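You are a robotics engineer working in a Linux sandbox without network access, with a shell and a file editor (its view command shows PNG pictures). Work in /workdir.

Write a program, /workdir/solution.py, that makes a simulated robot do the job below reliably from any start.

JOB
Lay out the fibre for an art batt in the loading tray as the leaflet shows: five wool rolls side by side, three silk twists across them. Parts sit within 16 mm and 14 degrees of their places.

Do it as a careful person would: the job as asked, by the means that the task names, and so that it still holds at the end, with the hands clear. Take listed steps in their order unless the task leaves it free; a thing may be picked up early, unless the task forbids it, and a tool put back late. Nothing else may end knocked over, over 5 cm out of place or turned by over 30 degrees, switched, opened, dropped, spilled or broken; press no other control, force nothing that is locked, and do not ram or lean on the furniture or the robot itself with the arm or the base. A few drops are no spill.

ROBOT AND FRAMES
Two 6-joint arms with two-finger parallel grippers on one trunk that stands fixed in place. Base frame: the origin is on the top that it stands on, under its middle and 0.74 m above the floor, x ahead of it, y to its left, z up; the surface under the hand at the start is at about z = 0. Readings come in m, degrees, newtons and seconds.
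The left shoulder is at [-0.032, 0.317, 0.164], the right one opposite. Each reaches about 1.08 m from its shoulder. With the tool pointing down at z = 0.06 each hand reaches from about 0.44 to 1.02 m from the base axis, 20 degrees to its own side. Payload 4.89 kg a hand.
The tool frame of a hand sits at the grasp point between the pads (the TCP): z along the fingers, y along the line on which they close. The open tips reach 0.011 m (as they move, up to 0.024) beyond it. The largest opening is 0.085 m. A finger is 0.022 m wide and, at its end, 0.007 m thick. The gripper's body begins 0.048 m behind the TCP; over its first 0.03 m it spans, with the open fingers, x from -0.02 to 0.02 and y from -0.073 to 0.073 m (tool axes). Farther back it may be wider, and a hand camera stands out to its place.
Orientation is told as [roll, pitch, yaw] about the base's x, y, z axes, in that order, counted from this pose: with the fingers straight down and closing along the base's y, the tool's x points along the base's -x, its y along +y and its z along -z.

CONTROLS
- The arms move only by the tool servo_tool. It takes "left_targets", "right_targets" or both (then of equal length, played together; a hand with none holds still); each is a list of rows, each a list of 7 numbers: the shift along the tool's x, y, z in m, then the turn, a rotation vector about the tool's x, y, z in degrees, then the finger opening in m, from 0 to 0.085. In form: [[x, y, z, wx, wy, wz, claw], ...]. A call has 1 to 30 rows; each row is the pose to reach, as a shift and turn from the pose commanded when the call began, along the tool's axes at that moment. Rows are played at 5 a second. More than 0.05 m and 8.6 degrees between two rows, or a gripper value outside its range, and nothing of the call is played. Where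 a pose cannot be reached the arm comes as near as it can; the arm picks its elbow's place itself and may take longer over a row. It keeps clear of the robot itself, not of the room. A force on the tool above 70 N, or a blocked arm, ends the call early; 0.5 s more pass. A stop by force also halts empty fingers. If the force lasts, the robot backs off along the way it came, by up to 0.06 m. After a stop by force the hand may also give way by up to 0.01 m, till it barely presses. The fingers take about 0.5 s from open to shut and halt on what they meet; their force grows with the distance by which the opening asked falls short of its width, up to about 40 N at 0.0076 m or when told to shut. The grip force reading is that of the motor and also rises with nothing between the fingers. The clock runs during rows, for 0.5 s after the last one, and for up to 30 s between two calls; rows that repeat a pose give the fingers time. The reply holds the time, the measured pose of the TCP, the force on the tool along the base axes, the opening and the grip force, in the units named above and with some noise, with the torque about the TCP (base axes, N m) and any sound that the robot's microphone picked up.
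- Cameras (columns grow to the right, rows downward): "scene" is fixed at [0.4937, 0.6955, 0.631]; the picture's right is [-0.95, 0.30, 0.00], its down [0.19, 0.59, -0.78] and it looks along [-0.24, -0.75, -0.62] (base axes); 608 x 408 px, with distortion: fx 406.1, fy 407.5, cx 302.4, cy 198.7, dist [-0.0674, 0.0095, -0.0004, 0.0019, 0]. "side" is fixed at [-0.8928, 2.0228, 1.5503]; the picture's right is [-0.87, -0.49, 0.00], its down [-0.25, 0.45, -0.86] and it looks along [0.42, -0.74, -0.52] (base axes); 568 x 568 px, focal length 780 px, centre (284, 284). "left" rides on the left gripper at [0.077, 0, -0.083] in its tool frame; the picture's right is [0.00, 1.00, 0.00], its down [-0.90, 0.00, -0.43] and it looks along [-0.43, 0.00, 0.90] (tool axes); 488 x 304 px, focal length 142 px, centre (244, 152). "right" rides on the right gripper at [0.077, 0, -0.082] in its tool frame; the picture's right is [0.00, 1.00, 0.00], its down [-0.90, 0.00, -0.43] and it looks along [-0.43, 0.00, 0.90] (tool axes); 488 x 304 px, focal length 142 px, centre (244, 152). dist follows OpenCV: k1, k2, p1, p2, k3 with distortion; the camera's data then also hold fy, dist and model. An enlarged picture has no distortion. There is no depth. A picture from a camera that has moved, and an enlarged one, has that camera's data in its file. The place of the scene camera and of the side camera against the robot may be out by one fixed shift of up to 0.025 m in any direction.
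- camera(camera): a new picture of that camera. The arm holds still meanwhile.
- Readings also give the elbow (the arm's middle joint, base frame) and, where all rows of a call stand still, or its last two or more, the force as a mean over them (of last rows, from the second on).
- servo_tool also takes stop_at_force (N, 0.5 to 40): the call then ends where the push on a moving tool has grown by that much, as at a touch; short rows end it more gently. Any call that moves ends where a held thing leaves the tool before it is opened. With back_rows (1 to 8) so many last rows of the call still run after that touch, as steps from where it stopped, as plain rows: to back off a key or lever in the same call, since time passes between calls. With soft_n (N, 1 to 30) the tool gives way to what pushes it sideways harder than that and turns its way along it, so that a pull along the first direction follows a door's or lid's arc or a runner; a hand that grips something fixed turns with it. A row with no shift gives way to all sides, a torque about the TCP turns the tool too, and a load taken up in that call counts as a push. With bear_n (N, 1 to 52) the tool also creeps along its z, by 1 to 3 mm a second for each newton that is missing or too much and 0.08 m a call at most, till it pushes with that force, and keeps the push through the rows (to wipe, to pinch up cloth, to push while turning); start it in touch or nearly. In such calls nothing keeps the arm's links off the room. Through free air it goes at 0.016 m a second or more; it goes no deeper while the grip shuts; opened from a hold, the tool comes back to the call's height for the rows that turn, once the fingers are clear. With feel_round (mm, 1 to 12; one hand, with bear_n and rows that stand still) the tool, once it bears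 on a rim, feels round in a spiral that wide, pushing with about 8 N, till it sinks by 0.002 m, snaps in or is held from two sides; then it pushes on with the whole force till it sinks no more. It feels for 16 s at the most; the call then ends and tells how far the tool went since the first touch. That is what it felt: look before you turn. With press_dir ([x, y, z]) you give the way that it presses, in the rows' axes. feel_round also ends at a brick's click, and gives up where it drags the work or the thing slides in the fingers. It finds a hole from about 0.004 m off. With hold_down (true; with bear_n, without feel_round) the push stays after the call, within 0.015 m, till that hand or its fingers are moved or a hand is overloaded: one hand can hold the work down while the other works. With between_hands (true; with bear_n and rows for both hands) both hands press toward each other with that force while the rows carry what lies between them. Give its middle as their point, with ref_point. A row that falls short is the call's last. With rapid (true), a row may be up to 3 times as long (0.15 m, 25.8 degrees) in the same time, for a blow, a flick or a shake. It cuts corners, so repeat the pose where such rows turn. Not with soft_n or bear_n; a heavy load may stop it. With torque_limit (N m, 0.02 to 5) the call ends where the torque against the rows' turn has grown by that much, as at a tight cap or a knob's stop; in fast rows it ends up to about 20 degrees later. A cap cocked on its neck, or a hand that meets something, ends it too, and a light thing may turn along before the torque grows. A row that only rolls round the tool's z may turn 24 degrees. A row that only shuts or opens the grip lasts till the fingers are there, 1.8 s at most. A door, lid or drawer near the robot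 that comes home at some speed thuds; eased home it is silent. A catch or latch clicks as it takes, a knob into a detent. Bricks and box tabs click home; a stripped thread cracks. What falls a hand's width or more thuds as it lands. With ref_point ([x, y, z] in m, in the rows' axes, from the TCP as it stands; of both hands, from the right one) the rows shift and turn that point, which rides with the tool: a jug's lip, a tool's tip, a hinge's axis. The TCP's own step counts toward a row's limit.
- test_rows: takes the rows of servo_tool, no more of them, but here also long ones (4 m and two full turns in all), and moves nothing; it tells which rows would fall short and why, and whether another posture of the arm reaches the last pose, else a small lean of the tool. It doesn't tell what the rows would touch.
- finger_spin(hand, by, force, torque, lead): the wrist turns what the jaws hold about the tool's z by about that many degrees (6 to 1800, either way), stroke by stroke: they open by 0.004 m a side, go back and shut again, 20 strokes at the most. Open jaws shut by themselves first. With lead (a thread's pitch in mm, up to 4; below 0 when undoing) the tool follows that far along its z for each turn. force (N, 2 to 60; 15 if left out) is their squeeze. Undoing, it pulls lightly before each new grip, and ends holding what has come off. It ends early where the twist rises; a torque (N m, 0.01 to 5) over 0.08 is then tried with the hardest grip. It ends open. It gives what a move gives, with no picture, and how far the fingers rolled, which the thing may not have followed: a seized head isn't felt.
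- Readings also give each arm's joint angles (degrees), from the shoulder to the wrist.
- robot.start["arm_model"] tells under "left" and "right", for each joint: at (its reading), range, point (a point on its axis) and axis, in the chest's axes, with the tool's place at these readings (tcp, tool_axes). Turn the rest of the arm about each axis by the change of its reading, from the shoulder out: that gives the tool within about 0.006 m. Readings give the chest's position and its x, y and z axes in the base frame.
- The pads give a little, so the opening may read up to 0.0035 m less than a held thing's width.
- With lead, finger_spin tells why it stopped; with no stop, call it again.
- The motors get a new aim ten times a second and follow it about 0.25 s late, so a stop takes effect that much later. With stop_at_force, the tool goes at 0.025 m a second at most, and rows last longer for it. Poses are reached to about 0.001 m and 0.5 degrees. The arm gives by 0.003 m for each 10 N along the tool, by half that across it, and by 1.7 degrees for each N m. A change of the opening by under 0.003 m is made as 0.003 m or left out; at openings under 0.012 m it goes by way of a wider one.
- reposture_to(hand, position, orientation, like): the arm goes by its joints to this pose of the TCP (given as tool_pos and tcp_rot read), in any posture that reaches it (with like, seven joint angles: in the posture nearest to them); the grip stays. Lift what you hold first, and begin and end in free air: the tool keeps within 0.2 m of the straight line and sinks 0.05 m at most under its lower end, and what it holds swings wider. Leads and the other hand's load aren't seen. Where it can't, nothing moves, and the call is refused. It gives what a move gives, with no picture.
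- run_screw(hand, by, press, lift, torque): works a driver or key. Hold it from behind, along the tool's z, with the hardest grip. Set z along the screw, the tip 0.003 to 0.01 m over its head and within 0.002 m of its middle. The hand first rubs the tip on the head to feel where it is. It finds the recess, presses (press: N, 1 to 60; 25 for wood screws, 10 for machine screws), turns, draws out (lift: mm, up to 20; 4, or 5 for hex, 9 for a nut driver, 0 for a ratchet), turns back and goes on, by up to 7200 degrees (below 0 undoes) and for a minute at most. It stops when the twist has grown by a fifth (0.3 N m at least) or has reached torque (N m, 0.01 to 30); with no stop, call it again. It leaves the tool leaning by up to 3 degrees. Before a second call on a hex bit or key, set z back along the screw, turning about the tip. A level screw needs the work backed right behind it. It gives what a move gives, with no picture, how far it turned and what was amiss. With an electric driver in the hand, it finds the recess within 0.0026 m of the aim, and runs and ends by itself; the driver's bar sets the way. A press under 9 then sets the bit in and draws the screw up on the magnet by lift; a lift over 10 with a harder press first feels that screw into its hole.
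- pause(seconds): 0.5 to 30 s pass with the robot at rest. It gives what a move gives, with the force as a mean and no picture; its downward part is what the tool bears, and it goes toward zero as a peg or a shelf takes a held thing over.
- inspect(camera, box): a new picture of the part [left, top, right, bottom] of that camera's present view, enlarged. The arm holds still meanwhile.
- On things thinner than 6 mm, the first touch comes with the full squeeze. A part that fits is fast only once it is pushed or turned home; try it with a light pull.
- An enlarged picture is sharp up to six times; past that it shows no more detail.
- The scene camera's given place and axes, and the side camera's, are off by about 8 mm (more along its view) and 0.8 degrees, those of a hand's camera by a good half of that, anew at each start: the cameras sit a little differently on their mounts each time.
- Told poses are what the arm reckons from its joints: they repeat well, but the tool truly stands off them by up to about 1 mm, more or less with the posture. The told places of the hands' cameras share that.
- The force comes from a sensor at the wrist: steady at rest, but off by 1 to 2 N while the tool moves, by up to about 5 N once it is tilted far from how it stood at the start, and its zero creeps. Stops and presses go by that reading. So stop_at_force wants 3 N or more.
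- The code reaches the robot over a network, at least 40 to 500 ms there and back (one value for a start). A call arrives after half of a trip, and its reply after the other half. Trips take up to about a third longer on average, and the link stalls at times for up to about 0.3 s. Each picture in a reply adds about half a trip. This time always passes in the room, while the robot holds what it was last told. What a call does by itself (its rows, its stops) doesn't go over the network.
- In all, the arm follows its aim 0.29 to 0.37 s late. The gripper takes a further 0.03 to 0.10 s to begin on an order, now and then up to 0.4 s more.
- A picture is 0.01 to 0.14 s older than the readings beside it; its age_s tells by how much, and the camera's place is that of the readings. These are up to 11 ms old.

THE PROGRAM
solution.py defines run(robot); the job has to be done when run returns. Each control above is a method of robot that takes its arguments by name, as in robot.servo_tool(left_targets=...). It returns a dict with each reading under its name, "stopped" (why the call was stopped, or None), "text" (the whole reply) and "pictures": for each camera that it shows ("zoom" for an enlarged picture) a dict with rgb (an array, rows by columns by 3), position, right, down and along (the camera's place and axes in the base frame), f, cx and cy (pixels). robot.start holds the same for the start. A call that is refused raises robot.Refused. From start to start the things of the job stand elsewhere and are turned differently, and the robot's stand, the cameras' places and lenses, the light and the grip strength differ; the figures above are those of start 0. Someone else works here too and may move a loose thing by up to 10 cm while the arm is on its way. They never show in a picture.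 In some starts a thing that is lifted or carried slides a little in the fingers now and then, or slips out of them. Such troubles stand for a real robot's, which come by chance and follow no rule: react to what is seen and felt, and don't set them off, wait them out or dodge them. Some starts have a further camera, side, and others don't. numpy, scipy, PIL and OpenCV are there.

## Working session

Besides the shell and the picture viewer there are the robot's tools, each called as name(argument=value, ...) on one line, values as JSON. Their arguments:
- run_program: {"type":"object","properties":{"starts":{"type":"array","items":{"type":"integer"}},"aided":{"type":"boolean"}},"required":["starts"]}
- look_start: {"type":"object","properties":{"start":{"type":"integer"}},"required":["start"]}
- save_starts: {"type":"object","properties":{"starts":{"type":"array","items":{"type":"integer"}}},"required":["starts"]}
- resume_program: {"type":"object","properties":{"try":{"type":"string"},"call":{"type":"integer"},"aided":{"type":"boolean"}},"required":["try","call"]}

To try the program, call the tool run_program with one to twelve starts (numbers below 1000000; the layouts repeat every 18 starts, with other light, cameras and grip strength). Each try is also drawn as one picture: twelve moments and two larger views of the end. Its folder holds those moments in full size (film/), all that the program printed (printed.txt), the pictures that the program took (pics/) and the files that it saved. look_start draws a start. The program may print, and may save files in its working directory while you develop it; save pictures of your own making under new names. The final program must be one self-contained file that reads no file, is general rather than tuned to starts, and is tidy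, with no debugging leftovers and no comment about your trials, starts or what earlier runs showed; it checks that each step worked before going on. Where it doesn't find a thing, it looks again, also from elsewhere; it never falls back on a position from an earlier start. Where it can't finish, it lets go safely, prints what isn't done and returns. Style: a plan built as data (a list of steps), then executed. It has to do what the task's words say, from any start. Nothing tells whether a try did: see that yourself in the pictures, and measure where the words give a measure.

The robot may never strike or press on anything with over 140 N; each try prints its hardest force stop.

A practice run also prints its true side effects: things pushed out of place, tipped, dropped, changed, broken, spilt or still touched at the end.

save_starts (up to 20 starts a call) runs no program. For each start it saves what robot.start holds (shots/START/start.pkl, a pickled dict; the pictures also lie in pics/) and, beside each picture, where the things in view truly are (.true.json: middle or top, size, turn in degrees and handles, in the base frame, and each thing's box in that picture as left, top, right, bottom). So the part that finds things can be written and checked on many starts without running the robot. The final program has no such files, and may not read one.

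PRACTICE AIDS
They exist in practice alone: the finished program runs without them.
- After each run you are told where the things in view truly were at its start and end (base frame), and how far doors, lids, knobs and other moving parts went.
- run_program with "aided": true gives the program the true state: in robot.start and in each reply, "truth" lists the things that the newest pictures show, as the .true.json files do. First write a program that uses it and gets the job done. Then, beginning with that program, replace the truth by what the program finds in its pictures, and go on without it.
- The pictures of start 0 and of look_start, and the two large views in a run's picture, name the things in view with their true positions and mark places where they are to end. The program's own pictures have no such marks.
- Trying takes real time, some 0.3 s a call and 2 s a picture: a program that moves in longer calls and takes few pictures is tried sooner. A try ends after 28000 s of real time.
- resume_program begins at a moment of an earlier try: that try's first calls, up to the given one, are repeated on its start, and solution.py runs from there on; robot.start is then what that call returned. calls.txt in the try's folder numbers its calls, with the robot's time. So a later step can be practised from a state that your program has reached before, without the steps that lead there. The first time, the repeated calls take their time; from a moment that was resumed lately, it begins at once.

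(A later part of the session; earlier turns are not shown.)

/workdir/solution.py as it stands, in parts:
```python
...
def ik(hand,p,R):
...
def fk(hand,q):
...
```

View /workdir/pics/m.png

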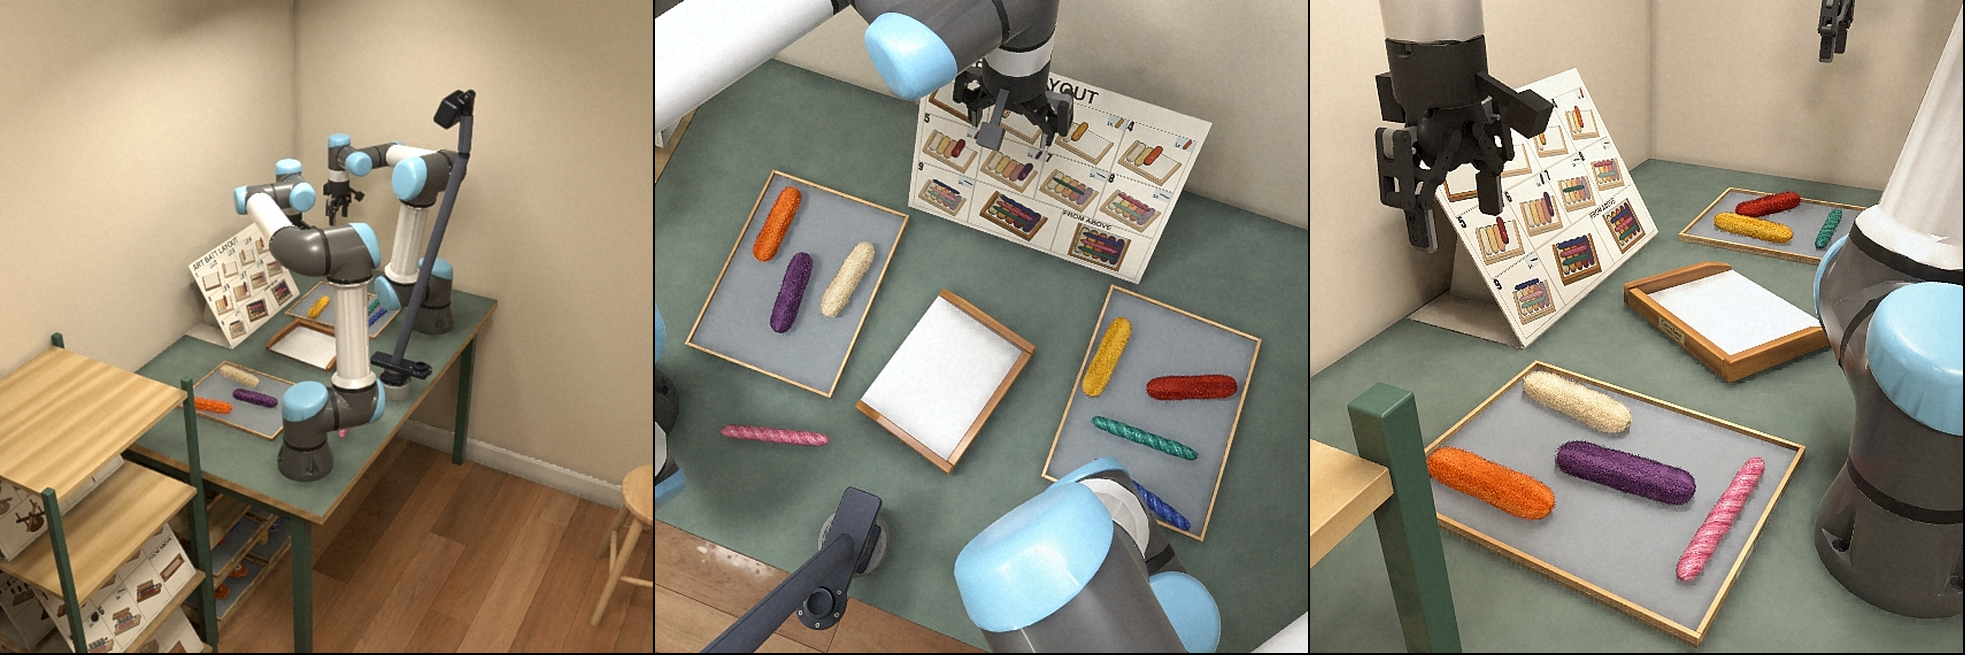

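```bash
cd /workdir; mkdir -p src; cat > src/a_head.py <<'E'
"""Lay out the fibre for an art batt: five wool rolls side by side, three silk twists across them.

Lengths are in metres and angles in degrees, in the robot's base frame unless said otherwise.
A tool pose is (x, y, z, yaw, roll, pitch): turned by yaw, then leaned across and along the pads.
A part's pose is (x, y, z, yaw, slope) of its middle and long axis; the tray's is (x, y, yaw).
"""
import itertools
from collections import namedtuple

import cv2
import numpy as np
from scipy.optimize import least_squares
from scipy.spatial.transform import Rotation

# ---------------------------------------------------------------------------------- the job

Shape = namedtuple("Shape", "length width height taper sink")
ROLL = Shape(length=0.139, width=0.034, height=0.026, taper=0.022, sink=0.003)
TWIST = Shape(length=0.168, width=0.020, height=0.016, taper=0.020, sink=0.005)

# The leaflet's layout in the tray's frame: the origin under its middle, y towards its open
# side, x to the right of someone at the closed side. "rest" is the height that a part lies on.
Place = namedtuple("Place", "shape x y turn rest")
TRAY_FLOOR = 0.014
LAYOUT = {
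    "cream": Place(ROLL, -0.082, 0.008, 90, TRAY_FLOOR),
    "yellow": Place(ROLL, -0.041, 0.008, 90, TRAY_FLOOR),
    "orange": Place(ROLL, 0.0, 0.008, 90, TRAY_FLOOR),
    "red": Place(ROLL, 0.041, 0.008, 90, TRAY_FLOOR),
    "purple": Place(ROLL, 0.082, 0.008, 90, TRAY_FLOOR),
    "teal": Place(TWIST, 0.0, -0.032, 0, TRAY_FLOOR + ROLL.height),
    "pink": Place(TWIST, 0.0, 0.008, 0, TRAY_FLOOR + ROLL.height),
    "blue": Place(TWIST, 0.0, 0.048, 0, TRAY_FLOOR + ROLL.height),
}

PLAN = [
    ("survey",),
    ("calibrate", "right"),
    ("calibrate", "left"),
    ("lay", "cream"),
    ("lay", "yellow"),
    ("lay", "orange"),
    ("lay", "red"),
    ("lay", "purple"),
    ("lay", "teal"),
    ("lay", "pink"),
    ("lay", "blue"),
    ("review",),
]


class Setback(Exception):
    """A move or a look did not work out; the step may be tried again."""


class Unfinished(Exception):
    """A step could not be done."""


# --------------------------------------------------------------------------------- geometry

UP = np.array([0.0, 0.0, 1.0])
FINGERS_DOWN = np.diag([-1.0, 1.0, -1.0])


def wrap(angle, period=360.0):
    return (angle + period / 2) % period - period / 2


def dot(a, b):
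    return np.sum(a * b, axis=-1, keepdims=True)


def spin(yaw):
    return Rotation.from_euler("z", yaw, degrees=True).as_matrix()


def tool_axes(pose):
    return Rotation.from_euler("ZXY", np.asarray(pose)[..., 3:], degrees=True).as_matrix() @ FINGERS_DOWN


def part_axes(pose):
    return Rotation.from_euler("ZY", [pose[3], -pose[4]], degrees=True).as_matrix()


def from_tray(tray, points):
    return np.asarray(points) @ spin(tray[2]).T + [tray[0], tray[1], 0.0]


def to_tray(tray, points):
    return (np.asarray(points) - [tray[0], tray[1], 0.0]) @ spin(tray[2])


def to_segment(points, a, b):
    """Distances of points (..., K, 3) from segments a-b (..., 3)."""
    a, way = a[..., None, :], (b - a)[..., None, :]
    share = np.clip(dot(points - a, way) / dot(way, way), 0, 1)
    return np.linalg.norm(points - a - share * way, axis=-1)


def shifted(pose, shift):
    return np.r_[pose[:3] + shift, pose[3:]]


def steps_between(start, goal, step, turn):
    count = max(1, np.linalg.norm(goal[:3] - start[:3]) / step, np.linalg.norm(goal[3:] - start[3:]) / turn)
    return np.linspace(start, goal, int(np.ceil(count)) + 1)[1:]


E
cat > src/b_arms.py <<'E'
# --------------------------------------------------------------------------------- the arms

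SIDE = {"left": 1.0, "right": -1.0}
OTHER = {"left": "right", "right": "left"}
ARM_BASE = np.array([0.06, 0.42, 0.164])
UPPER_ARM, FOREARM, WRIST_OFFSET, WRIST_LINK, HAND_LENGTH = 0.425, 0.392, 0.134, 0.1, 0.242
FINGER_WIDTH, FINGER_THICKNESS = 0.022, 0.009
# Balls (x, y, z, radius) round the fingers, knuckles, camera and wrist, in the tool's frame.
HAND_BALLS = np.array([
    [0, 0.042, 0, 0.02], [0, -0.042, 0, 0.02], [0, 0.058, -0.05, 0.027], [0, -0.058, -0.05, 0.027],
    [0.077, 0, -0.11, 0.034], [0, 0, -0.08, 0.054], [0, 0, -0.13, 0.054], [0, 0, -0.18, 0.054],
    [0, 0, -0.25, 0.054]])
CAMERA_BALL = 4
# Capsules (end, end, radius) round the foot, the clamp and the pole between the arms.
TRUNK = [(np.array(a), np.array(b), radius) for a, b, radius in (
    ([0, 0, 0.0], [0, 0, 0.054], 0.04), ([0, 0, 0.06], [0.05, 0, 0.06], 0.025),
    ([-0.005, 0, 0.05], [-0.137, 0, 0.7], 0.012))]
MARGIN = 0.006
CARRY_HEIGHT = 0.102

Room = namedtuple("Room", "left right back leaflet_x leaflet_y")
Posture = namedtuple("Posture", "ok spin balls radii hand_count capsules")
Load = namedtuple("Load", "name offset lean")


def tip_reach(opening):
    """How far the fingertips reach beyond the TCP."""
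    return np.interp(opening, [0.02, 0.034, 0.045, 0.06, 0.085], [0.0239, 0.0229, 0.0213, 0.0188, 0.0105])


def posture(hand, poses):
    """The elbow-up posture for each tool pose, with the arm as balls and as capsules."""
    poses = np.atleast_2d(poses)
    mirror = np.array([1.0, SIDE[hand], 1.0])
    axes = tool_axes(poses)
    tool_x, tool_z = axes[:, :, 0] * mirror, axes[:, :, 2] * mirror
    wrist = poses[:, :3] * mirror - HAND_LENGTH * tool_z - ARM_BASE
    radius = np.hypot(wrist[:, :1], wrist[:, 1:2])
    azimuth = np.arctan2(wrist[:, 1:2], wrist[:, :1]) + np.arcsin(np.minimum(WRIST_OFFSET / radius, 1))
    out = np.hstack([np.cos(azimuth), np.sin(azimuth), 0 * azimuth])
    hinge = np.cross(UP, out)
    link = np.cross(tool_z, hinge)
    link /= np.linalg.norm(link, axis=1, keepdims=True)
    ahead, height = dot(wrist - WRIST_LINK * link, out), (wrist - WRIST_LINK * link)[:, 2:]
    cosine = (ahead ** 2 + height ** 2 - UPPER_ARM ** 2 - FOREARM ** 2) / (2 * UPPER_ARM * FOREARM)
    bend = np.arccos(np.clip(cosine, -1, 1))
    lean = np.arctan2(ahead, height) - np.arctan2(FOREARM * np.sin(bend), UPPER_ARM + FOREARM * np.cos(bend))
    last = np.degrees(np.arctan2(dot(tool_x, np.cross(tool_z, link)), -dot(tool_x, link)))
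    ok = (radius > WRIST_OFFSET + 0.025) & (abs(np.degrees(bend) - 90) < 71) & (abs(last) < 171)

    upper = UPPER_ARM * (np.sin(lean) * out + np.cos(lean) * UP)
    base = np.broadcast_to(ARM_BASE, out.shape)
    shoulder, elbow = base - 0.138 * hinge, base + upper - 0.007 * hinge
    wrist_2 = base + wrist - WRIST_LINK * link
    wrist_1 = wrist_2 + 0.127 * hinge
    links = [wrist_1, wrist_2, elbow, elbow - 0.14 * hinge, shoulder + 0.5 * upper, shoulder + 0.75 * upper]
    links += [elbow + share * (wrist_1 - elbow) for share in (0.2, 0.4, 0.6, 0.8)]
    hand_balls = poses[:, None, :3] + HAND_BALLS[:, :3] @ axes.transpose(0, 2, 1)
    balls = np.concatenate([hand_balls, np.stack(links, axis=1) * mirror], axis=1)
    radii = np.r_[HAND_BALLS[:, 3], 0.058, 0.054, 0.068, 0.068, 0.05, 0.05, [0.04] * 4]
    capsules = [(a * mirror, b * mirror, r) for a, b, r in (
        (base * [1, 1, 0], base, 0.068), (base, shoulder - 0.021 * hinge, 0.055),
        (shoulder, shoulder + upper, 0.068), (elbow, wrist_1, 0.055), (wrist_1, wrist_2, 0.06),
        (base + wrist, poses[:, :3] * mirror, 0.105))]
    return Posture(ok[:, 0], SIDE[hand] * (last + np.degrees(azimuth))[:, 0], balls, radii,
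                   len(HAND_BALLS) + 2, capsules)


def unwound(hand, pose):
    """The pose with the yaw, of those a full turn apart, that lies in the wrist's range."""
    pose = np.array(pose, float)
    about = posture(hand, pose).spin[0]
    pose[3] = about + wrap(pose[3] - about)
    return pose


def room_distance(room, points):
    """Distance of points from the walls, the shelf at the table's left edge and the leaflet."""
    x, y, z = np.moveaxis(points, -1, 0)
    shelf = np.max([0.27 - x, room.left - y, z - 0.34], axis=0)
    leaflet = np.max([0.87 * (room.leaflet_x - x) + 0.5 * z, abs(y - room.leaflet_y) - 0.21, z - 0.265], axis=0)
    return np.min([y - room.right, room.back - x, shelf, leaflet], axis=0)


def clearance(hand, poses, other_pose, room, load=None):
    """The least gap between the arm with its load and the robot or the room; -1 out of reach."""
    poses = np.atleast_2d(poses)
    arm = posture(hand, poses)
    balls, radii, count = arm.balls, arm.radii, arm.hand_count
    gaps = [balls[:, CAMERA_BALL, 2] - radii[CAMERA_BALL] - 0.05]
    if load:
        shape = LAYOUT[load.name].shape
        along = np.array([np.cos(np.radians(load.lean)), 0, -np.sin(np.radians(load.lean))])
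        line = load.offset + np.linspace(-0.45, 0.45, 5)[:, None] * shape.length * along
        balls = np.concatenate([poses[:, None, :3] + line @ tool_axes(poses).transpose(0, 2, 1), balls], axis=1)
        radii, count = np.r_[[0.005] * 5, radii], count + 5
    for a, b, radius in arm.capsules[:3]:
        gaps.append((to_segment(balls[:, :count], a, b) - radii[:count] - radius - 0.012).min(axis=1))
    for a, b, radius in TRUNK + posture(OTHER[hand], other_pose).capsules:
        gaps.append((to_segment(balls, a, b) - radii - radius).min(axis=1))
    if room:
        gaps.append((room_distance(room, balls) - radii - 0.006).min(axis=1))
    return np.where(arm.ok, np.min(gaps, axis=0), -1.0)


def parked(hand, swing=0.0):
    """A pose high above the work, with the arm swung inwards by that angle."""
    position = ARM_BASE * [1, 1, 0] + spin(-swing) @ [0.32, -WRIST_OFFSET, 0.54]
    return np.r_[position * [1, SIDE[hand], 1], -SIDE[hand] * swing, 0, 0]


class Arms:
    """Moves the hands along paths that are clear of the robot and the room."""

    def __init__(self, robot):
        self.robot = robot
        self.readings = robot.start
        self.room = None
        self.aim = {hand: self.pose(hand) for hand in SIDE}
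        self.opening = {hand: 0.085 for hand in SIDE}
        self.load = {hand: None for hand in SIDE}

    def pose(self, hand):
        turn = Rotation.from_euler("xyz", self.readings[hand + "_tcp_rot"], degrees=True)
        return unwound(hand, np.r_[self.readings[hand + "_tool_pos"], turn.as_euler("ZXY", degrees=True)])

    def width(self, hand):
        return self.readings[hand + "_width"]

    def gap(self, hand, poses):
        return clearance(hand, poses, self.aim[OTHER[hand]], self.room, self.load[hand])

    def rows(self, hand, path):
        start, axes = self.aim[hand], tool_axes(self.aim[hand])
        turns = Rotation.from_matrix(axes.T @ tool_axes(path)).as_rotvec(degrees=True)
        rows = np.c_[(path[:, :3] - start[:3]) @ axes, turns, np.full(len(path), self.opening[hand])]
        return {hand + "_targets": rows.tolist()}

    def reaches(self, hand, path):
        return "short" not in self.robot.test_rows(**self.rows(hand, path))["text"]

    def play(self, hand, path, **options):
        """Plays up to 30 poses in one call; tells why it stopped early, or None."""
        path = np.atleast_2d(path)
        self.readings = self.robot.servo_tool(**self.rows(hand, path), **options)
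        reached = self.pose(hand)
        miss = np.r_[reached[:3] - path[-1, :3], wrap(reached[3:] - path[-1, 3:])]
        on_track = np.abs(miss[:3]).max() < 0.004 and np.abs(miss[3:]).max() < 2
        self.aim[hand] = path[-1] + 0.3 * miss if on_track and not self.readings["stopped"] else reached
        return self.readings["stopped"]

    def follow(self, hand, path):
        """Plays a path of any length, each stretch of it tested first."""
        while len(path):
            turned = np.cumsum(np.abs(np.diff(np.vstack([self.aim[hand], path])[:, 3:], axis=0)).sum(axis=1))
            count = min(30, int(np.searchsorted(turned, 170)))
            stretch, path = path[:count], path[count:]
            if not self.reaches(hand, stretch):
                raise Setback(f"the {hand} arm cannot follow its path")
            if self.play(hand, stretch):
                raise Setback(f"the {hand} arm was stopped: {self.readings['stopped']}")

    def path_through(self, hand, poses):
        step, turn = (0.032, 6.5) if self.load[hand] else (0.045, 7.8)
        legs = zip([self.aim[hand], *poses], poses)
        return np.vstack([steps_between(a, b, step, turn) for a, b in legs])

    def routes(self, hand, goal):
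        """Ways to the goal, the plainest first: straight, or by way of an open spot."""
        start = self.aim[hand]
        yield [goal]
        height = max(min(start[2], goal[2]), CARRY_HEIGHT)
        spots = [np.array([x, y, z]) for x in (0.24, 0.32, 0.4) for y in np.arange(-0.3, 0.31, 0.1)
                 for z in (height, height + 0.12)]
        spots.sort(key=lambda spot: np.linalg.norm(spot - start[:3]) + np.linalg.norm(spot - goal[:3]))
        for spot in spots:
            early, late = np.r_[spot, start[3:]], np.r_[spot, goal[3:]]
            yield from ([early, goal], [late, goal], [early, late, goal])

    def travel(self, hand, goal):
        """Goes through free air to the goal."""
        goal = unwound(hand, goal)
        wanted = min(2 * MARGIN, self.gap(hand, [self.aim[hand], goal]).min() - 0.003)
        if self.gap(hand, goal)[0] < 0:
            raise Setback(f"the {hand} hand has no room at its goal")
        for route in self.routes(hand, goal):
            path = self.path_through(hand, route)
            if self.gap(hand, path).min() >= wanted:
                return self.follow(hand, path)
        raise Setback(f"the {hand} arm has no clear way")

    def feel(self, hand, goal, slow):
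        """Goes straight to the goal, the last stretch slowly; ends at a touch and tells of it."""
        way = goal[:3] - self.aim[hand][:3]
        near = shifted(goal, -way * min(1.0, slow / max(np.linalg.norm(way), 1e-6)))
        path = np.vstack([steps_between(self.aim[hand], near, 0.012, 4), steps_between(near, goal, 0.002, 4)])
        if not self.reaches(hand, path[:30]):
            raise Setback(f"the {hand} arm cannot reach down there")
        return self.play(hand, path[:30], stop_at_force=4.5)

    def grip(self, hand, opening):
        self.opening[hand] = float(np.clip(opening, 0, 0.085))
        self.play(hand, [self.aim[hand]] * 2)

    def rise(self, hand):
        """Lifts the hand to the carrying height: first straight up, then along a leaning tool."""
        start = self.aim[hand]
        lift = CARRY_HEIGHT - start[2]
        if lift > 0.005:
            back = -tool_axes(start)[:, 2]
            first = shifted(start, UP * min(lift, 0.02))
            ways = [[first, shifted(first, way * (CARRY_HEIGHT - first[2]) / way[2])] for way in (UP, back)]
            paths = [self.path_through(hand, way) for way in ways]
            gaps = [min(self.gap(hand, path).min(), 2 * MARGIN) for path in paths]
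            if self.play(hand, paths[int(np.argmax(gaps))]):
                raise Setback(f"the {hand} arm was stopped: {self.readings['stopped']}")


E
cat > dev/rec.py <<'E'

import pickle as _pk
class Rec:
    """dev only: records pictures with truth and readings"""
    def __init__(s,robot):
        s._r=robot; s.start=robot.start; s.Refused=robot.Refused; s.T={}; s.log=[]; s.last=robot.start; s.tag=''; s._upd(robot.start)
    def _upd(s,r):
        now={t['name'].split()[0]:t for t in (r.get('truth') or [])}; s.T.update(now); return now
    def __getattr__(s,n):
        f=getattr(s._r,n)
        def g(**k):
            r=f(**k)
            if 'left_tool_pos' in r: s.last=r
            if r.get('stopped'): print('   [stop]',r.get('time_s'),r['stopped'][:110])
            if n=='test_rows' and 'short' in r['text']: print('   [test]',r['text'][:200])
            if n=='camera':
                now=s._upd(r); c=k['camera']
                s.log.append(dict(tag=s.tag,cam=c,pic=r['pictures'][c],truth=dict(s.T),fresh=list(now),read={a:b for a,b in s.last.items() if a not in('pictures','truth','text','arm_model')}))
            return r
        return g
    def save(s): _pk.dump(s.log,open('log.pkl','wb'))
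E
cat src/a_head.py src/b_arms.py dev/rec.py > solution.py; cat >> solution.py <<'E'
def run(robot):
    robot=Rec(robot); A=Arms(robot)
    try:
        A.travel('right',parked('right'))
        for h in ('left','right'):
            s=SIDE[h]
            for k,p in enumerate(([0.33,s*0.27,0.3,0,0,0],[0.29,s*0.03,0.3,0,0,25])):
                A.travel(h,np.array(p,float)); robot.tag=f'survey{k}'; robot.camera(camera=h)
            t=robot.T['white']; tray=np.array([*t['centre'][:2],t['yaw']])
            ys=sorted([wrap(tray[2]+90),wrap(tray[2]-90)],key=abs)
            for k,(y,z,d) in enumerate(((ys[1],.17,.035),(ys[0],.17,.035),(ys[0],.11,.03))):
                p=np.r_[np.r_[tray[:2],z]+spin(y)@[d,0,0],y,0,0]
                try: A.travel(h,p)
                except Setback as e: print(h,k,e); continue
                robot.tag=f'cal{k}'; robot.camera(camera=h)
            A.travel(h,parked(h))
    finally: robot.save()
E
python3 - <<'E'
import sys; sys.path.insert(0,'/workdir'); sys.path.insert(0,'/workdir/dev')
import solution as S, kin, numpy as np
rng=np.random.default_rng(0)
for h in ('left','right'):
  for k in range(3):
    p=np.r_[rng.uniform(.2,.45),rng.uniform(-.3,.3),.1,rng.uniform(-180,180),rng.uniform(-20,20,2)]
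    a=S.posture(h,p); q=kin.ik(h,p[:3],S.tool_axes(p)); f=kin.fk(h,q)
    print(a.ok,a.spin.round(1),round(S.SIDE[h]*(q[5]-q[0]),1),p[3].round(1),abs(a.balls[0,9:12]-[f['w1'],f['w2'],f['el']]).max().round(5))
  print(S.clearance(h,[S.parked(h,s) for s in(-30,0,30)],S.parked(S.OTHER[h]),S.Room(.575,-.53,.69,.494,0)),kin.ik(h,S.parked(h,20)[:3],S.tool_axes(S.parked(h,20))))
E
```

```text
[ True] [-165.1] -165.1 -165.2 0.0
[ True] [83.2] 83.2 82.6 0.0
[False] [-234.] -234.0 128.7 0.0
[0.174      0.19909277 0.22953468] [ 2.00000000e+01 -1.53094741e+01  7.32485628e+01  5.79390887e+01
  9.00000000e+01 -3.10407720e-15]
[ True] [14.9] 14.9 14.9 0.0
[ True] [61.7] 61.7 61.4 0.0
[ True] [173.1] 173.1 173.1 0.0
[-0.05793782  0.043      -0.01404474] [ 2.00000000e+01 -1.53094741e+01  7.32485628e+01  5.79390887e+01
  9.00000000e+01 -3.10407720e-15]
```

run_program(starts=[18,19,20,21,22,23,24,25,26,27,28,29], aided=true)

```text
start 18: the program ran to its end; ended at 52 s after 40 calls; force stops 0; side effects: none; picture: runs/007_start18/film.png
truly, at the start (base frame, m): white loading tray middle [0.329, -0.086, 0.017], turned -4.0 degrees; cream wool roll middle [0.432, 0.18, 0.019], turned -6.0 degrees; yellow wool roll middle [0.432, -0.303, 0.019], turned 96.0 degrees; orange wool roll middle [0.425, 0.35, 0.019], turned 13.0 degrees; red wool roll middle [0.378, -0.441, 0.019], turned -7.0 degrees; purple wool roll middle [0.327, 0.255, 0.019], turned 6.0 degrees; teal silk twist middle [0.274, -0.394, 0.014], turned -89.0 degrees; pink silk twist middle [0.047, 0.198, 0.008], turned 103.0 degrees; blue silk twist middle [0.232, -0.348, 0.014], turned -93.0 degrees; art batt leaflet middle [0.648, -0.167, 0.133], turned -90.0 degrees; second fibre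 tray middle [0.352, -0.356, 0.007], turned -89.0 degrees
truly, at the end (base frame, m): white loading tray middle [0.329, -0.086, 0.017], turned -4.0 degrees; cream wool roll middle [0.432, 0.18, 0.019], turned -6.0 degrees; yellow wool roll middle [0.432, -0.303, 0.019], turned 96.0 degrees; orange wool roll middle [0.425, 0.35, 0.019], turned 13.0 degrees; red wool roll middle [0.378, -0.441, 0.019], turned -7.0 degrees; purple wool roll middle [0.327, 0.255, 0.019], turned 6.0 degrees; teal silk twist middle [0.274, -0.394, 0.014], turned -89.0 degrees; pink silk twist middle [0.047, 0.198, 0.008], turned 103.0 degrees; blue silk twist middle [0.232, -0.348, 0.014], turned -93.0 degrees

start 19: the program ran to its end; ended at 48 s after 40 calls; force stops 0; side effects: none; picture: runs/007_start19/film.png
truly, at the start (base frame, m): white loading tray middle [0.326, -0.055, 0.017], turned 157.0 degrees; cream wool roll middle [0.439, 0.224, 0.019], turned 85.0 degrees; yellow wool roll middle [0.432, -0.295, 0.019], turned -3.0 degrees; orange wool roll middle [0.432, 0.33, 0.019], turned 0.0 degrees; red wool roll middle [0.435, -0.433, 0.02], turned -55.0 degrees; purple wool roll middle [0.327, 0.255, 0.019], turned 6.0 degrees; teal silk twist middle [0.302, -0.365, 0.014], turned -88.0 degrees; pink silk twist middle [0.088, 0.217, 0.008], turned 85.0 degrees; blue silk twist middle [0.175, -0.345, 0.008], turned 92.0 degrees; art batt leaflet middle [0.64, -0.055, 0.133], turned -90.0 degrees; second fibre tray middle [0.357, -0.365, 0.007], turned -90.0 degrees
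truly, at the end (base frame, m): white loading tray middle [0.326, -0.055, 0.017], turned 157.0 degrees; cream wool roll middle [0.439, 0.224, 0.019], turned 85.0 degrees; yellow wool roll middle [0.432, -0.295, 0.019], turned -3.0 degrees; orange wool roll middle [0.432, 0.33, 0.019], turned 0.0 degrees; red wool roll middle [0.435, -0.433, 0.02], turned -55.0 degrees; purple wool roll middle [0.327, 0.255, 0.019], turned 6.0 degrees; teal silk twist middle [0.302, -0.365, 0.014], turned -88.0 degrees; pink silk twist middle [0.088, 0.217, 0.008], turned 85.0 degrees; blue silk twist middle [0.175, -0.345, 0.008], turned 92.0 degrees

start 20: the program ran to its end; ended at 41 s after 40 calls; force stops 0; side effects: none; picture: runs/007_start20/film.png
truly, at the start (base frame, m): white loading tray middle [0.316, 0.042, 0.017], turned 32.0 degrees; cream wool roll middle [0.412, 0.317, 0.019], turned -10.0 degrees; yellow wool roll middle [0.39, -0.206, 0.019], turned -5.0 degrees; orange wool roll middle [0.423, 0.467, 0.019], turned -4.0 degrees; red wool roll middle [0.401, -0.299, 0.019], turned 1.0 degrees; purple wool roll middle [0.313, 0.399, 0.019], turned 2.0 degrees; teal silk twist middle [0.258, -0.273, 0.014], turned -90.0 degrees; pink silk twist middle [0.208, 0.407, 0.014], turned -95.0 degrees; blue silk twist middle [0.192, -0.245, 0.014], turned -86.0 degrees; art batt leaflet middle [0.639, 0.009, 0.133], turned -92.0 degrees; second fibre tray middle [0.313, -0.274, 0.007], turned -92.0 degrees
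truly, at the end (base frame, m): white loading tray middle [0.316, 0.042, 0.017], turned 32.0 degrees; cream wool roll middle [0.412, 0.317, 0.019], turned -10.0 degrees; yellow wool roll middle [0.39, -0.206, 0.019], turned -5.0 degrees; orange wool roll middle [0.423, 0.467, 0.019], turned -4.0 degrees; red wool roll middle [0.401, -0.299, 0.019], turned 1.0 degrees; purple wool roll middle [0.313, 0.399, 0.019], turned 2.0 degrees; teal silk twist middle [0.258, -0.273, 0.014], turned -90.0 degrees; pink silk twist middle [0.208, 0.407, 0.014], turned -95.0 degrees; blue silk twist middle [0.192, -0.245, 0.014], turned -86.0 degrees

start 21: the program ran to its end; ended at 53 s after 44 calls; force stops 0; side effects: none; picture: runs/007_start21/film.png
truly, at the start (base frame, m): white loading tray middle [0.417, -0.078, 0.017], turned -81.0 degrees; cream wool roll middle [0.4, 0.174, 0.019], turned 8.0 degrees; yellow wool roll middle [0.428, -0.304, 0.019], turned -6.0 degrees; orange wool roll middle [0.432, 0.33, 0.019], turned 0.0 degrees; red wool roll middle [0.449, -0.457, 0.02], turned -156.0 degrees; purple wool roll middle [0.327, 0.255, 0.019], turned 6.0 degrees; teal silk twist middle [0.295, -0.367, 0.014], turned -91.0 degrees; pink silk twist middle [0.075, 0.247, 0.008], turned -63.0 degrees; blue silk twist middle [0.23, -0.353, 0.014], turned -97.0 degrees; second fibre tray middle [0.349, -0.37, 0.007], turned -93.0 degrees; art batt leaflet middle [0.644, -0.049, 0.133], turned -92.0 degrees; first fibre tray middle [0.357, 0.255, 0.007], turned -90.0 degrees
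truly, at the end (base frame, m): white loading tray middle [0.417, -0.078, 0.017], turned -81.0 degrees; cream wool roll middle [0.4, 0.174, 0.019], turned 8.0 degrees; yellow wool roll middle [0.428, -0.304, 0.019], turned -6.0 degrees; orange wool roll middle [0.432, 0.33, 0.019], turned 0.0 degrees; red wool roll middle [0.449, -0.457, 0.02], turned -156.0 degrees; purple wool roll middle [0.327, 0.255, 0.019], turned 6.0 degrees; teal silk twist middle [0.295, -0.367, 0.014], turned -91.0 degrees; pink silk twist middle [0.075, 0.247, 0.008], turned -63.0 degrees; blue silk twist middle [0.23, -0.353, 0.014], turned -97.0 degrees

start 22: the program ran to its end; ended at 36 s after 35 calls; force stops 0; side effects: none; picture: runs/007_start22/film.png
truly, at the start (base frame, m): white loading tray middle [0.363, -0.054, 0.017], turned 49.0 degrees; cream wool roll middle [0.458, 0.208, 0.019], turned 65.0 degrees; yellow wool roll middle [0.418, -0.304, 0.02], turned 33.0 degrees; orange wool roll middle [0.432, 0.33, 0.019], turned 0.0 degrees; red wool roll middle [0.386, -0.446, 0.019], turned 39.0 degrees; purple wool roll middle [0.327, 0.255, 0.019], turned 6.0 degrees; teal silk twist middle [0.273, -0.392, 0.014], turned -79.0 degrees; pink silk twist middle [0.076, 0.182, 0.008], turned 74.0 degrees; blue silk twist middle [0.208, -0.392, 0.014], turned -85.0 degrees; art batt leaflet middle [0.64, -0.055, 0.133], turned -90.0 degrees; second fibre tray middle [0.328, -0.384, 0.007], turned -81.0 degrees; first fibre tray middle [0.357, 0.255, 0.007], turned -90.0 degrees
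truly, at the end (base frame, m): white loading tray middle [0.363, -0.054, 0.017], turned 49.0 degrees; cream wool roll middle [0.458, 0.208, 0.019], turned 65.0 degrees; yellow wool roll middle [0.418, -0.304, 0.02], turned 33.0 degrees; orange wool roll middle [0.432, 0.33, 0.019], turned 0.0 degrees; red wool roll middle [0.386, -0.446, 0.019], turned 39.0 degrees; purple wool roll middle [0.327, 0.255, 0.019], turned 6.0 degrees; teal silk twist middle [0.273, -0.392, 0.014], turned -79.0 degrees; pink silk twist middle [0.076, 0.182, 0.008], turned 74.0 degrees; blue silk twist middle [0.208, -0.392, 0.014], turned -85.0 degrees
left 0 the left hand has no room at its goal

start 23: the program ran to its end; ended at 49 s after 40 calls; force stops 0; side effects: none; picture: runs/007_start23/film.png
truly, at the start (base frame, m): white loading tray middle [0.312, -0.033, 0.017], turned 176.0 degrees; cream wool roll middle [0.441, 0.236, 0.019], turned 93.0 degrees; yellow wool roll middle [0.439, -0.338, 0.02], turned -70.0 degrees; orange wool roll middle [0.42, 0.365, 0.019], turned 0.0 degrees; red wool roll middle [0.397, -0.474, 0.019], turned -167.0 degrees; purple wool roll middle [0.316, 0.29, 0.019], turned 6.0 degrees; teal silk twist middle [0.27, -0.405, 0.014], turned -86.0 degrees; pink silk twist middle [0.211, 0.29, 0.014], turned -91.0 degrees; blue silk twist middle [0.204, -0.398, 0.014], turned -92.0 degrees; second fibre tray middle [0.325, -0.403, 0.007], turned -88.0 degrees; art batt leaflet middle [0.638, -0.079, 0.133], turned -92.0 degrees
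truly, at the end (base frame, m): white loading tray middle [0.312, -0.033, 0.017], turned 176.0 degrees; cream wool roll middle [0.441, 0.236, 0.019], turned 93.0 degrees; yellow wool roll middle [0.439, -0.338, 0.02], turned -70.0 degrees; orange wool roll middle [0.42, 0.365, 0.019], turned 0.0 degrees; red wool roll middle [0.397, -0.474, 0.019], turned -167.0 degrees; purple wool roll middle [0.316, 0.29, 0.019], turned 6.0 degrees; teal silk twist middle [0.27, -0.405, 0.014], turned -86.0 degrees; pink silk twist middle [0.211, 0.29, 0.014], turned -91.0 degrees; blue silk twist middle [0.204, -0.398, 0.014], turned -92.0 degrees

start 24: the program ran to its end; ended at 53 s after 40 calls; force stops 0; side effects: none; picture: runs/007_start24/film.png
truly, at the start (base frame, m): white loading tray middle [0.299, -0.057, 0.017], turned -171.0 degrees; cream wool roll middle [0.382, 0.23, 0.019], turned -6.0 degrees; yellow wool roll middle [0.382, -0.245, 0.019], turned -3.0 degrees; orange wool roll middle [0.382, 0.38, 0.019], turned 0.0 degrees; red wool roll middle [0.397, -0.373, 0.019], turned 14.0 degrees; purple wool roll middle [0.264, 0.342, 0.019], turned 87.0 degrees; teal silk twist middle [0.252, -0.315, 0.014], turned -88.0 degrees; pink silk twist middle [0.033, 0.215, 0.008], turned -126.0 degrees; blue silk twist middle [0.037, -0.227, 0.008], turned 80.0 degrees; art batt leaflet middle [0.59, -0.005, 0.133], turned -90.0 degrees; second fibre tray middle [0.307, -0.315, 0.007], turned -90.0 degrees; first fibre tray middle [0.307, 0.305, 0.007], turned -90.0 degrees
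truly, at the end (base frame, m): white loading tray middle [0.299, -0.057, 0.017], turned -171.0 degrees; cream wool roll middle [0.382, 0.23, 0.019], turned -6.0 degrees; yellow wool roll middle [0.382, -0.245, 0.019], turned -3.0 degrees; orange wool roll middle [0.382, 0.38, 0.019], turned 0.0 degrees; red wool roll middle [0.397, -0.373, 0.019], turned 14.0 degrees; purple wool roll middle [0.264, 0.342, 0.019], turned 87.0 degrees; teal silk twist middle [0.252, -0.315, 0.014], turned -88.0 degrees; pink silk twist middle [0.033, 0.215, 0.008], turned -126.0 degrees; blue silk twist middle [0.037, -0.227, 0.008], turned 80.0 degrees

start 25: the program ran to its end; ended at 45 s after 40 calls; force stops 0; side effects: none; picture: runs/007_start25/film.png
truly, at the start (base frame, m): white loading tray middle [0.281, -0.038, 0.017], turned -15.0 degrees; cream wool roll middle [0.381, 0.177, 0.019], turned 172.0 degrees; yellow wool roll middle [0.403, -0.27, 0.019], turned 173.0 degrees; orange wool roll middle [0.432, 0.33, 0.019], turned 0.0 degrees; red wool roll middle [0.401, -0.412, 0.019], turned 112.0 degrees; purple wool roll middle [0.327, 0.255, 0.019], turned 6.0 degrees; teal silk twist middle [0.298, -0.364, 0.014], turned -90.0 degrees; pink silk twist middle [0.103, 0.184, 0.008], turned 105.0 degrees; blue silk twist middle [0.214, -0.384, 0.014], turned 74.0 degrees; art batt leaflet middle [0.642, -0.074, 0.133], turned -90.0 degrees; second fibre tray middle [0.353, -0.366, 0.007], turned -92.0 degrees
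truly, at the end (base frame, m): white loading tray middle [0.281, -0.038, 0.017], turned -15.0 degrees; cream wool roll middle [0.381, 0.177, 0.019], turned 172.0 degrees; yellow wool roll middle [0.403, -0.27, 0.019], turned 173.0 degrees; orange wool roll middle [0.432, 0.33, 0.019], turned 0.0 degrees; red wool roll middle [0.401, -0.412, 0.019], turned 112.0 degrees; purple wool roll middle [0.327, 0.255, 0.019], turned 6.0 degrees; teal silk twist middle [0.298, -0.364, 0.014], turned -90.0 degrees; pink silk twist middle [0.103, 0.184, 0.008], turned 105.0 degrees; blue silk twist middle [0.214, -0.384, 0.014], turned 74.0 degrees

start 26: the program ran to its end; ended at 42 s after 40 calls; force stops 0; side effects: none; picture: runs/007_start26/film.png
truly, at the start (base frame, m): white loading tray middle [0.387, -0.062, 0.017], turned -2.0 degrees; cream wool roll middle [0.432, 0.23, 0.019], turned -6.0 degrees; yellow wool roll middle [0.418, -0.281, 0.019], turned 180.0 degrees; orange wool roll middle [0.437, 0.41, 0.019], turned -176.0 degrees; red wool roll middle [0.414, -0.37, 0.019], turned 162.0 degrees; purple wool roll middle [0.327, 0.305, 0.019], turned 6.0 degrees; teal silk twist middle [0.3, -0.323, 0.014], turned -88.0 degrees; pink silk twist middle [0.222, 0.305, 0.014], turned -91.0 degrees; blue silk twist middle [0.235, -0.312, 0.014], turned -94.0 degrees; art batt leaflet middle [0.645, 0.017, 0.133], turned -90.0 degrees; second fibre tray middle [0.355, -0.323, 0.007], turned -90.0 degrees
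truly, at the end (base frame, m): white loading tray middle [0.387, -0.062, 0.017], turned -2.0 degrees; cream wool roll middle [0.432, 0.23, 0.019], turned -6.0 degrees; yellow wool roll middle [0.418, -0.281, 0.019], turned 180.0 degrees; orange wool roll middle [0.437, 0.41, 0.019], turned -176.0 degrees; red wool roll middle [0.414, -0.37, 0.019], turned 162.0 degrees; purple wool roll middle [0.327, 0.305, 0.019], turned 6.0 degrees; teal silk twist middle [0.3, -0.323, 0.014], turned -88.0 degrees; pink silk twist middle [0.222, 0.305, 0.014], turned -91.0 degrees; blue silk twist middle [0.235, -0.312, 0.014], turned -94.0 degrees

start 27: the program ran to its end; ended at 50 s after 44 calls; force stops 0; side effects: none; picture: runs/007_start27/film.png
truly, at the start (base frame, m): white loading tray middle [0.381, 0.048, 0.017], turned 90.0 degrees; cream wool roll middle [0.425, 0.269, 0.019], turned -4.0 degrees; yellow wool roll middle [0.414, -0.251, 0.019], turned -17.0 degrees; orange wool roll middle [0.419, 0.419, 0.019], turned 2.0 degrees; red wool roll middle [0.416, -0.365, 0.019], turned 121.0 degrees; purple wool roll middle [0.317, 0.34, 0.019], turned 8.0 degrees; teal silk twist middle [0.272, -0.288, 0.014], turned -102.0 degrees; pink silk twist middle [0.212, 0.335, 0.014], turned -89.0 degrees; blue silk twist middle [0.211, -0.263, 0.014], turned -108.0 degrees; art batt leaflet middle [0.639, -0.043, 0.133], turned -90.0 degrees; second fibre tray middle [0.325, -0.301, 0.007], turned -104.0 degrees
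truly, at the end (base frame, m): white loading tray middle [0.381, 0.048, 0.017], turned 90.0 degrees; cream wool roll middle [0.425, 0.269, 0.019], turned -4.0 degrees; yellow wool roll middle [0.414, -0.251, 0.019], turned -17.0 degrees; orange wool roll middle [0.419, 0.419, 0.019], turned 2.0 degrees; red wool roll middle [0.416, -0.365, 0.019], turned 121.0 degrees; purple wool roll middle [0.317, 0.34, 0.019], turned 8.0 degrees; teal silk twist middle [0.272, -0.288, 0.014], turned -102.0 degrees; pink silk twist middle [0.212, 0.335, 0.014], turned -89.0 degrees; blue silk twist middle [0.211, -0.263, 0.014], turned -108.0 degrees

start 28: the program ran to its end; ended at 51 s after 40 calls; force stops 0; side effects: none; picture: runs/007_start28/film.png
truly, at the start (base frame, m): white loading tray middle [0.285, -0.088, 0.017], turned -3.0 degrees; cream wool roll middle [0.432, 0.18, 0.019], turned -6.0 degrees; yellow wool roll middle [0.392, -0.288, 0.019], turned -3.0 degrees; orange wool roll middle [0.432, 0.33, 0.019], turned 0.0 degrees; red wool roll middle [0.371, -0.428, 0.019], turned 47.0 degrees; purple wool roll middle [0.327, 0.255, 0.019], turned 6.0 degrees; teal silk twist middle [0.262, -0.357, 0.014], turned -88.0 degrees; pink silk twist middle [0.11, 0.262, 0.008], turned 119.0 degrees; blue silk twist middle [0.193, -0.325, 0.014], turned 79.0 degrees; second fibre tray middle [0.317, -0.357, 0.007], turned -90.0 degrees; art batt leaflet middle [0.644, -0.033, 0.133], turned -89.0 degrees
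truly, at the end (base frame, m): white loading tray middle [0.285, -0.088, 0.017], turned -3.0 degrees; cream wool roll middle [0.432, 0.18, 0.019], turned -6.0 degrees; yellow wool roll middle [0.392, -0.288, 0.019], turned -3.0 degrees; orange wool roll middle [0.432, 0.33, 0.019], turned 0.0 degrees; red wool roll middle [0.371, -0.428, 0.019], turned 47.0 degrees; purple wool roll middle [0.327, 0.255, 0.019], turned 6.0 degrees; teal silk twist middle [0.262, -0.357, 0.014], turned -88.0 degrees; pink silk twist middle [0.11, 0.262, 0.008], turned 119.0 degrees; blue silk twist middle [0.193, -0.325, 0.014], turned 79.0 degrees

start 29: the program ran to its end; ended at 49 s after 40 calls; force stops 0; side effects: none; picture: runs/007_start29/film.png
truly, at the start (base frame, m): white loading tray middle [0.333, 0.105, 0.017], turned 148.0 degrees; cream wool roll middle [0.416, 0.373, 0.019], turned -10.0 degrees; yellow wool roll middle [0.395, -0.192, 0.019], turned 172.0 degrees; orange wool roll middle [0.425, 0.523, 0.019], turned -4.0 degrees; red wool roll middle [0.401, -0.305, 0.019], turned -123.0 degrees; purple wool roll middle [0.316, 0.455, 0.019], turned 2.0 degrees; teal silk twist middle [0.279, -0.258, 0.014], turned -88.0 degrees; pink silk twist middle [0.211, 0.461, 0.014], turned -95.0 degrees; blue silk twist middle [0.214, -0.248, 0.014], turned -94.0 degrees; second fibre tray middle [0.334, -0.258, 0.007], turned -90.0 degrees; first fibre tray middle [0.346, 0.453, 0.007], turned -94.0 degrees
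truly, at the end (base frame, m): white loading tray middle [0.333, 0.105, 0.017], turned 148.0 degrees; cream wool roll middle [0.416, 0.373, 0.019], turned -10.0 degrees; yellow wool roll middle [0.395, -0.192, 0.019], turned 172.0 degrees; orange wool roll middle [0.425, 0.523, 0.019], turned -4.0 degrees; red wool roll middle [0.401, -0.305, 0.019], turned -123.0 degrees; purple wool roll middle [0.316, 0.455, 0.019], turned 2.0 degrees; teal silk twist middle [0.279, -0.258, 0.014], turned -88.0 degrees; pink silk twist middle [0.211, 0.461, 0.014], turned -95.0 degrees; blue silk twist middle [0.214, -0.248, 0.014], turned -94.0 degrees
```

```bash
cd /workdir; cat > dev/data.py <<'E'
import pickle,glob,numpy as np,cv2
from PIL import Image
def load(pat):
    out=[]
    for f in sorted(glob.glob('/workdir/runs/'+pat+'/log.pkl')):
        L=pickle.load(open(f,'rb'))
        for e in L: e['run']=f.split('/')[-2]
        out.append(L)
    return out
def mont(ims,cols,path='/workdir/pics/m.png',sc=1):
    ims=[np.dstack([i]*3) if i.ndim==2 else i for i in ims]
    ims=[cv2.resize(np.ascontiguousarray(i),None,fx=sc,fy=sc,interpolation=cv2.INTER_AREA if sc<1 else cv2.INTER_NEAREST) for i in ims]
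    h=max(i.shape[0] for i in ims)+2; w=max(i.shape[1] for i in ims)+2
    W=np.zeros((h*((len(ims)+cols-1)//cols),w*cols,3),'u1')
    for j,i in enumerate(ims): W[(j//cols)*h:(j//cols)*h+i.shape[0],(j%cols)*w:(j%cols)*w+i.shape[1]]=i
    Image.fromarray(W).save(path)
E
cd dev; python3 - <<'E'
from data import *
D=load('007_*')
mont([e['pic']['rgb'] for L in (D[0],D[3],D[6],D[11]) for e in L if e['tag'].startswith('survey')],4)
E
```

```text
(no output)
```

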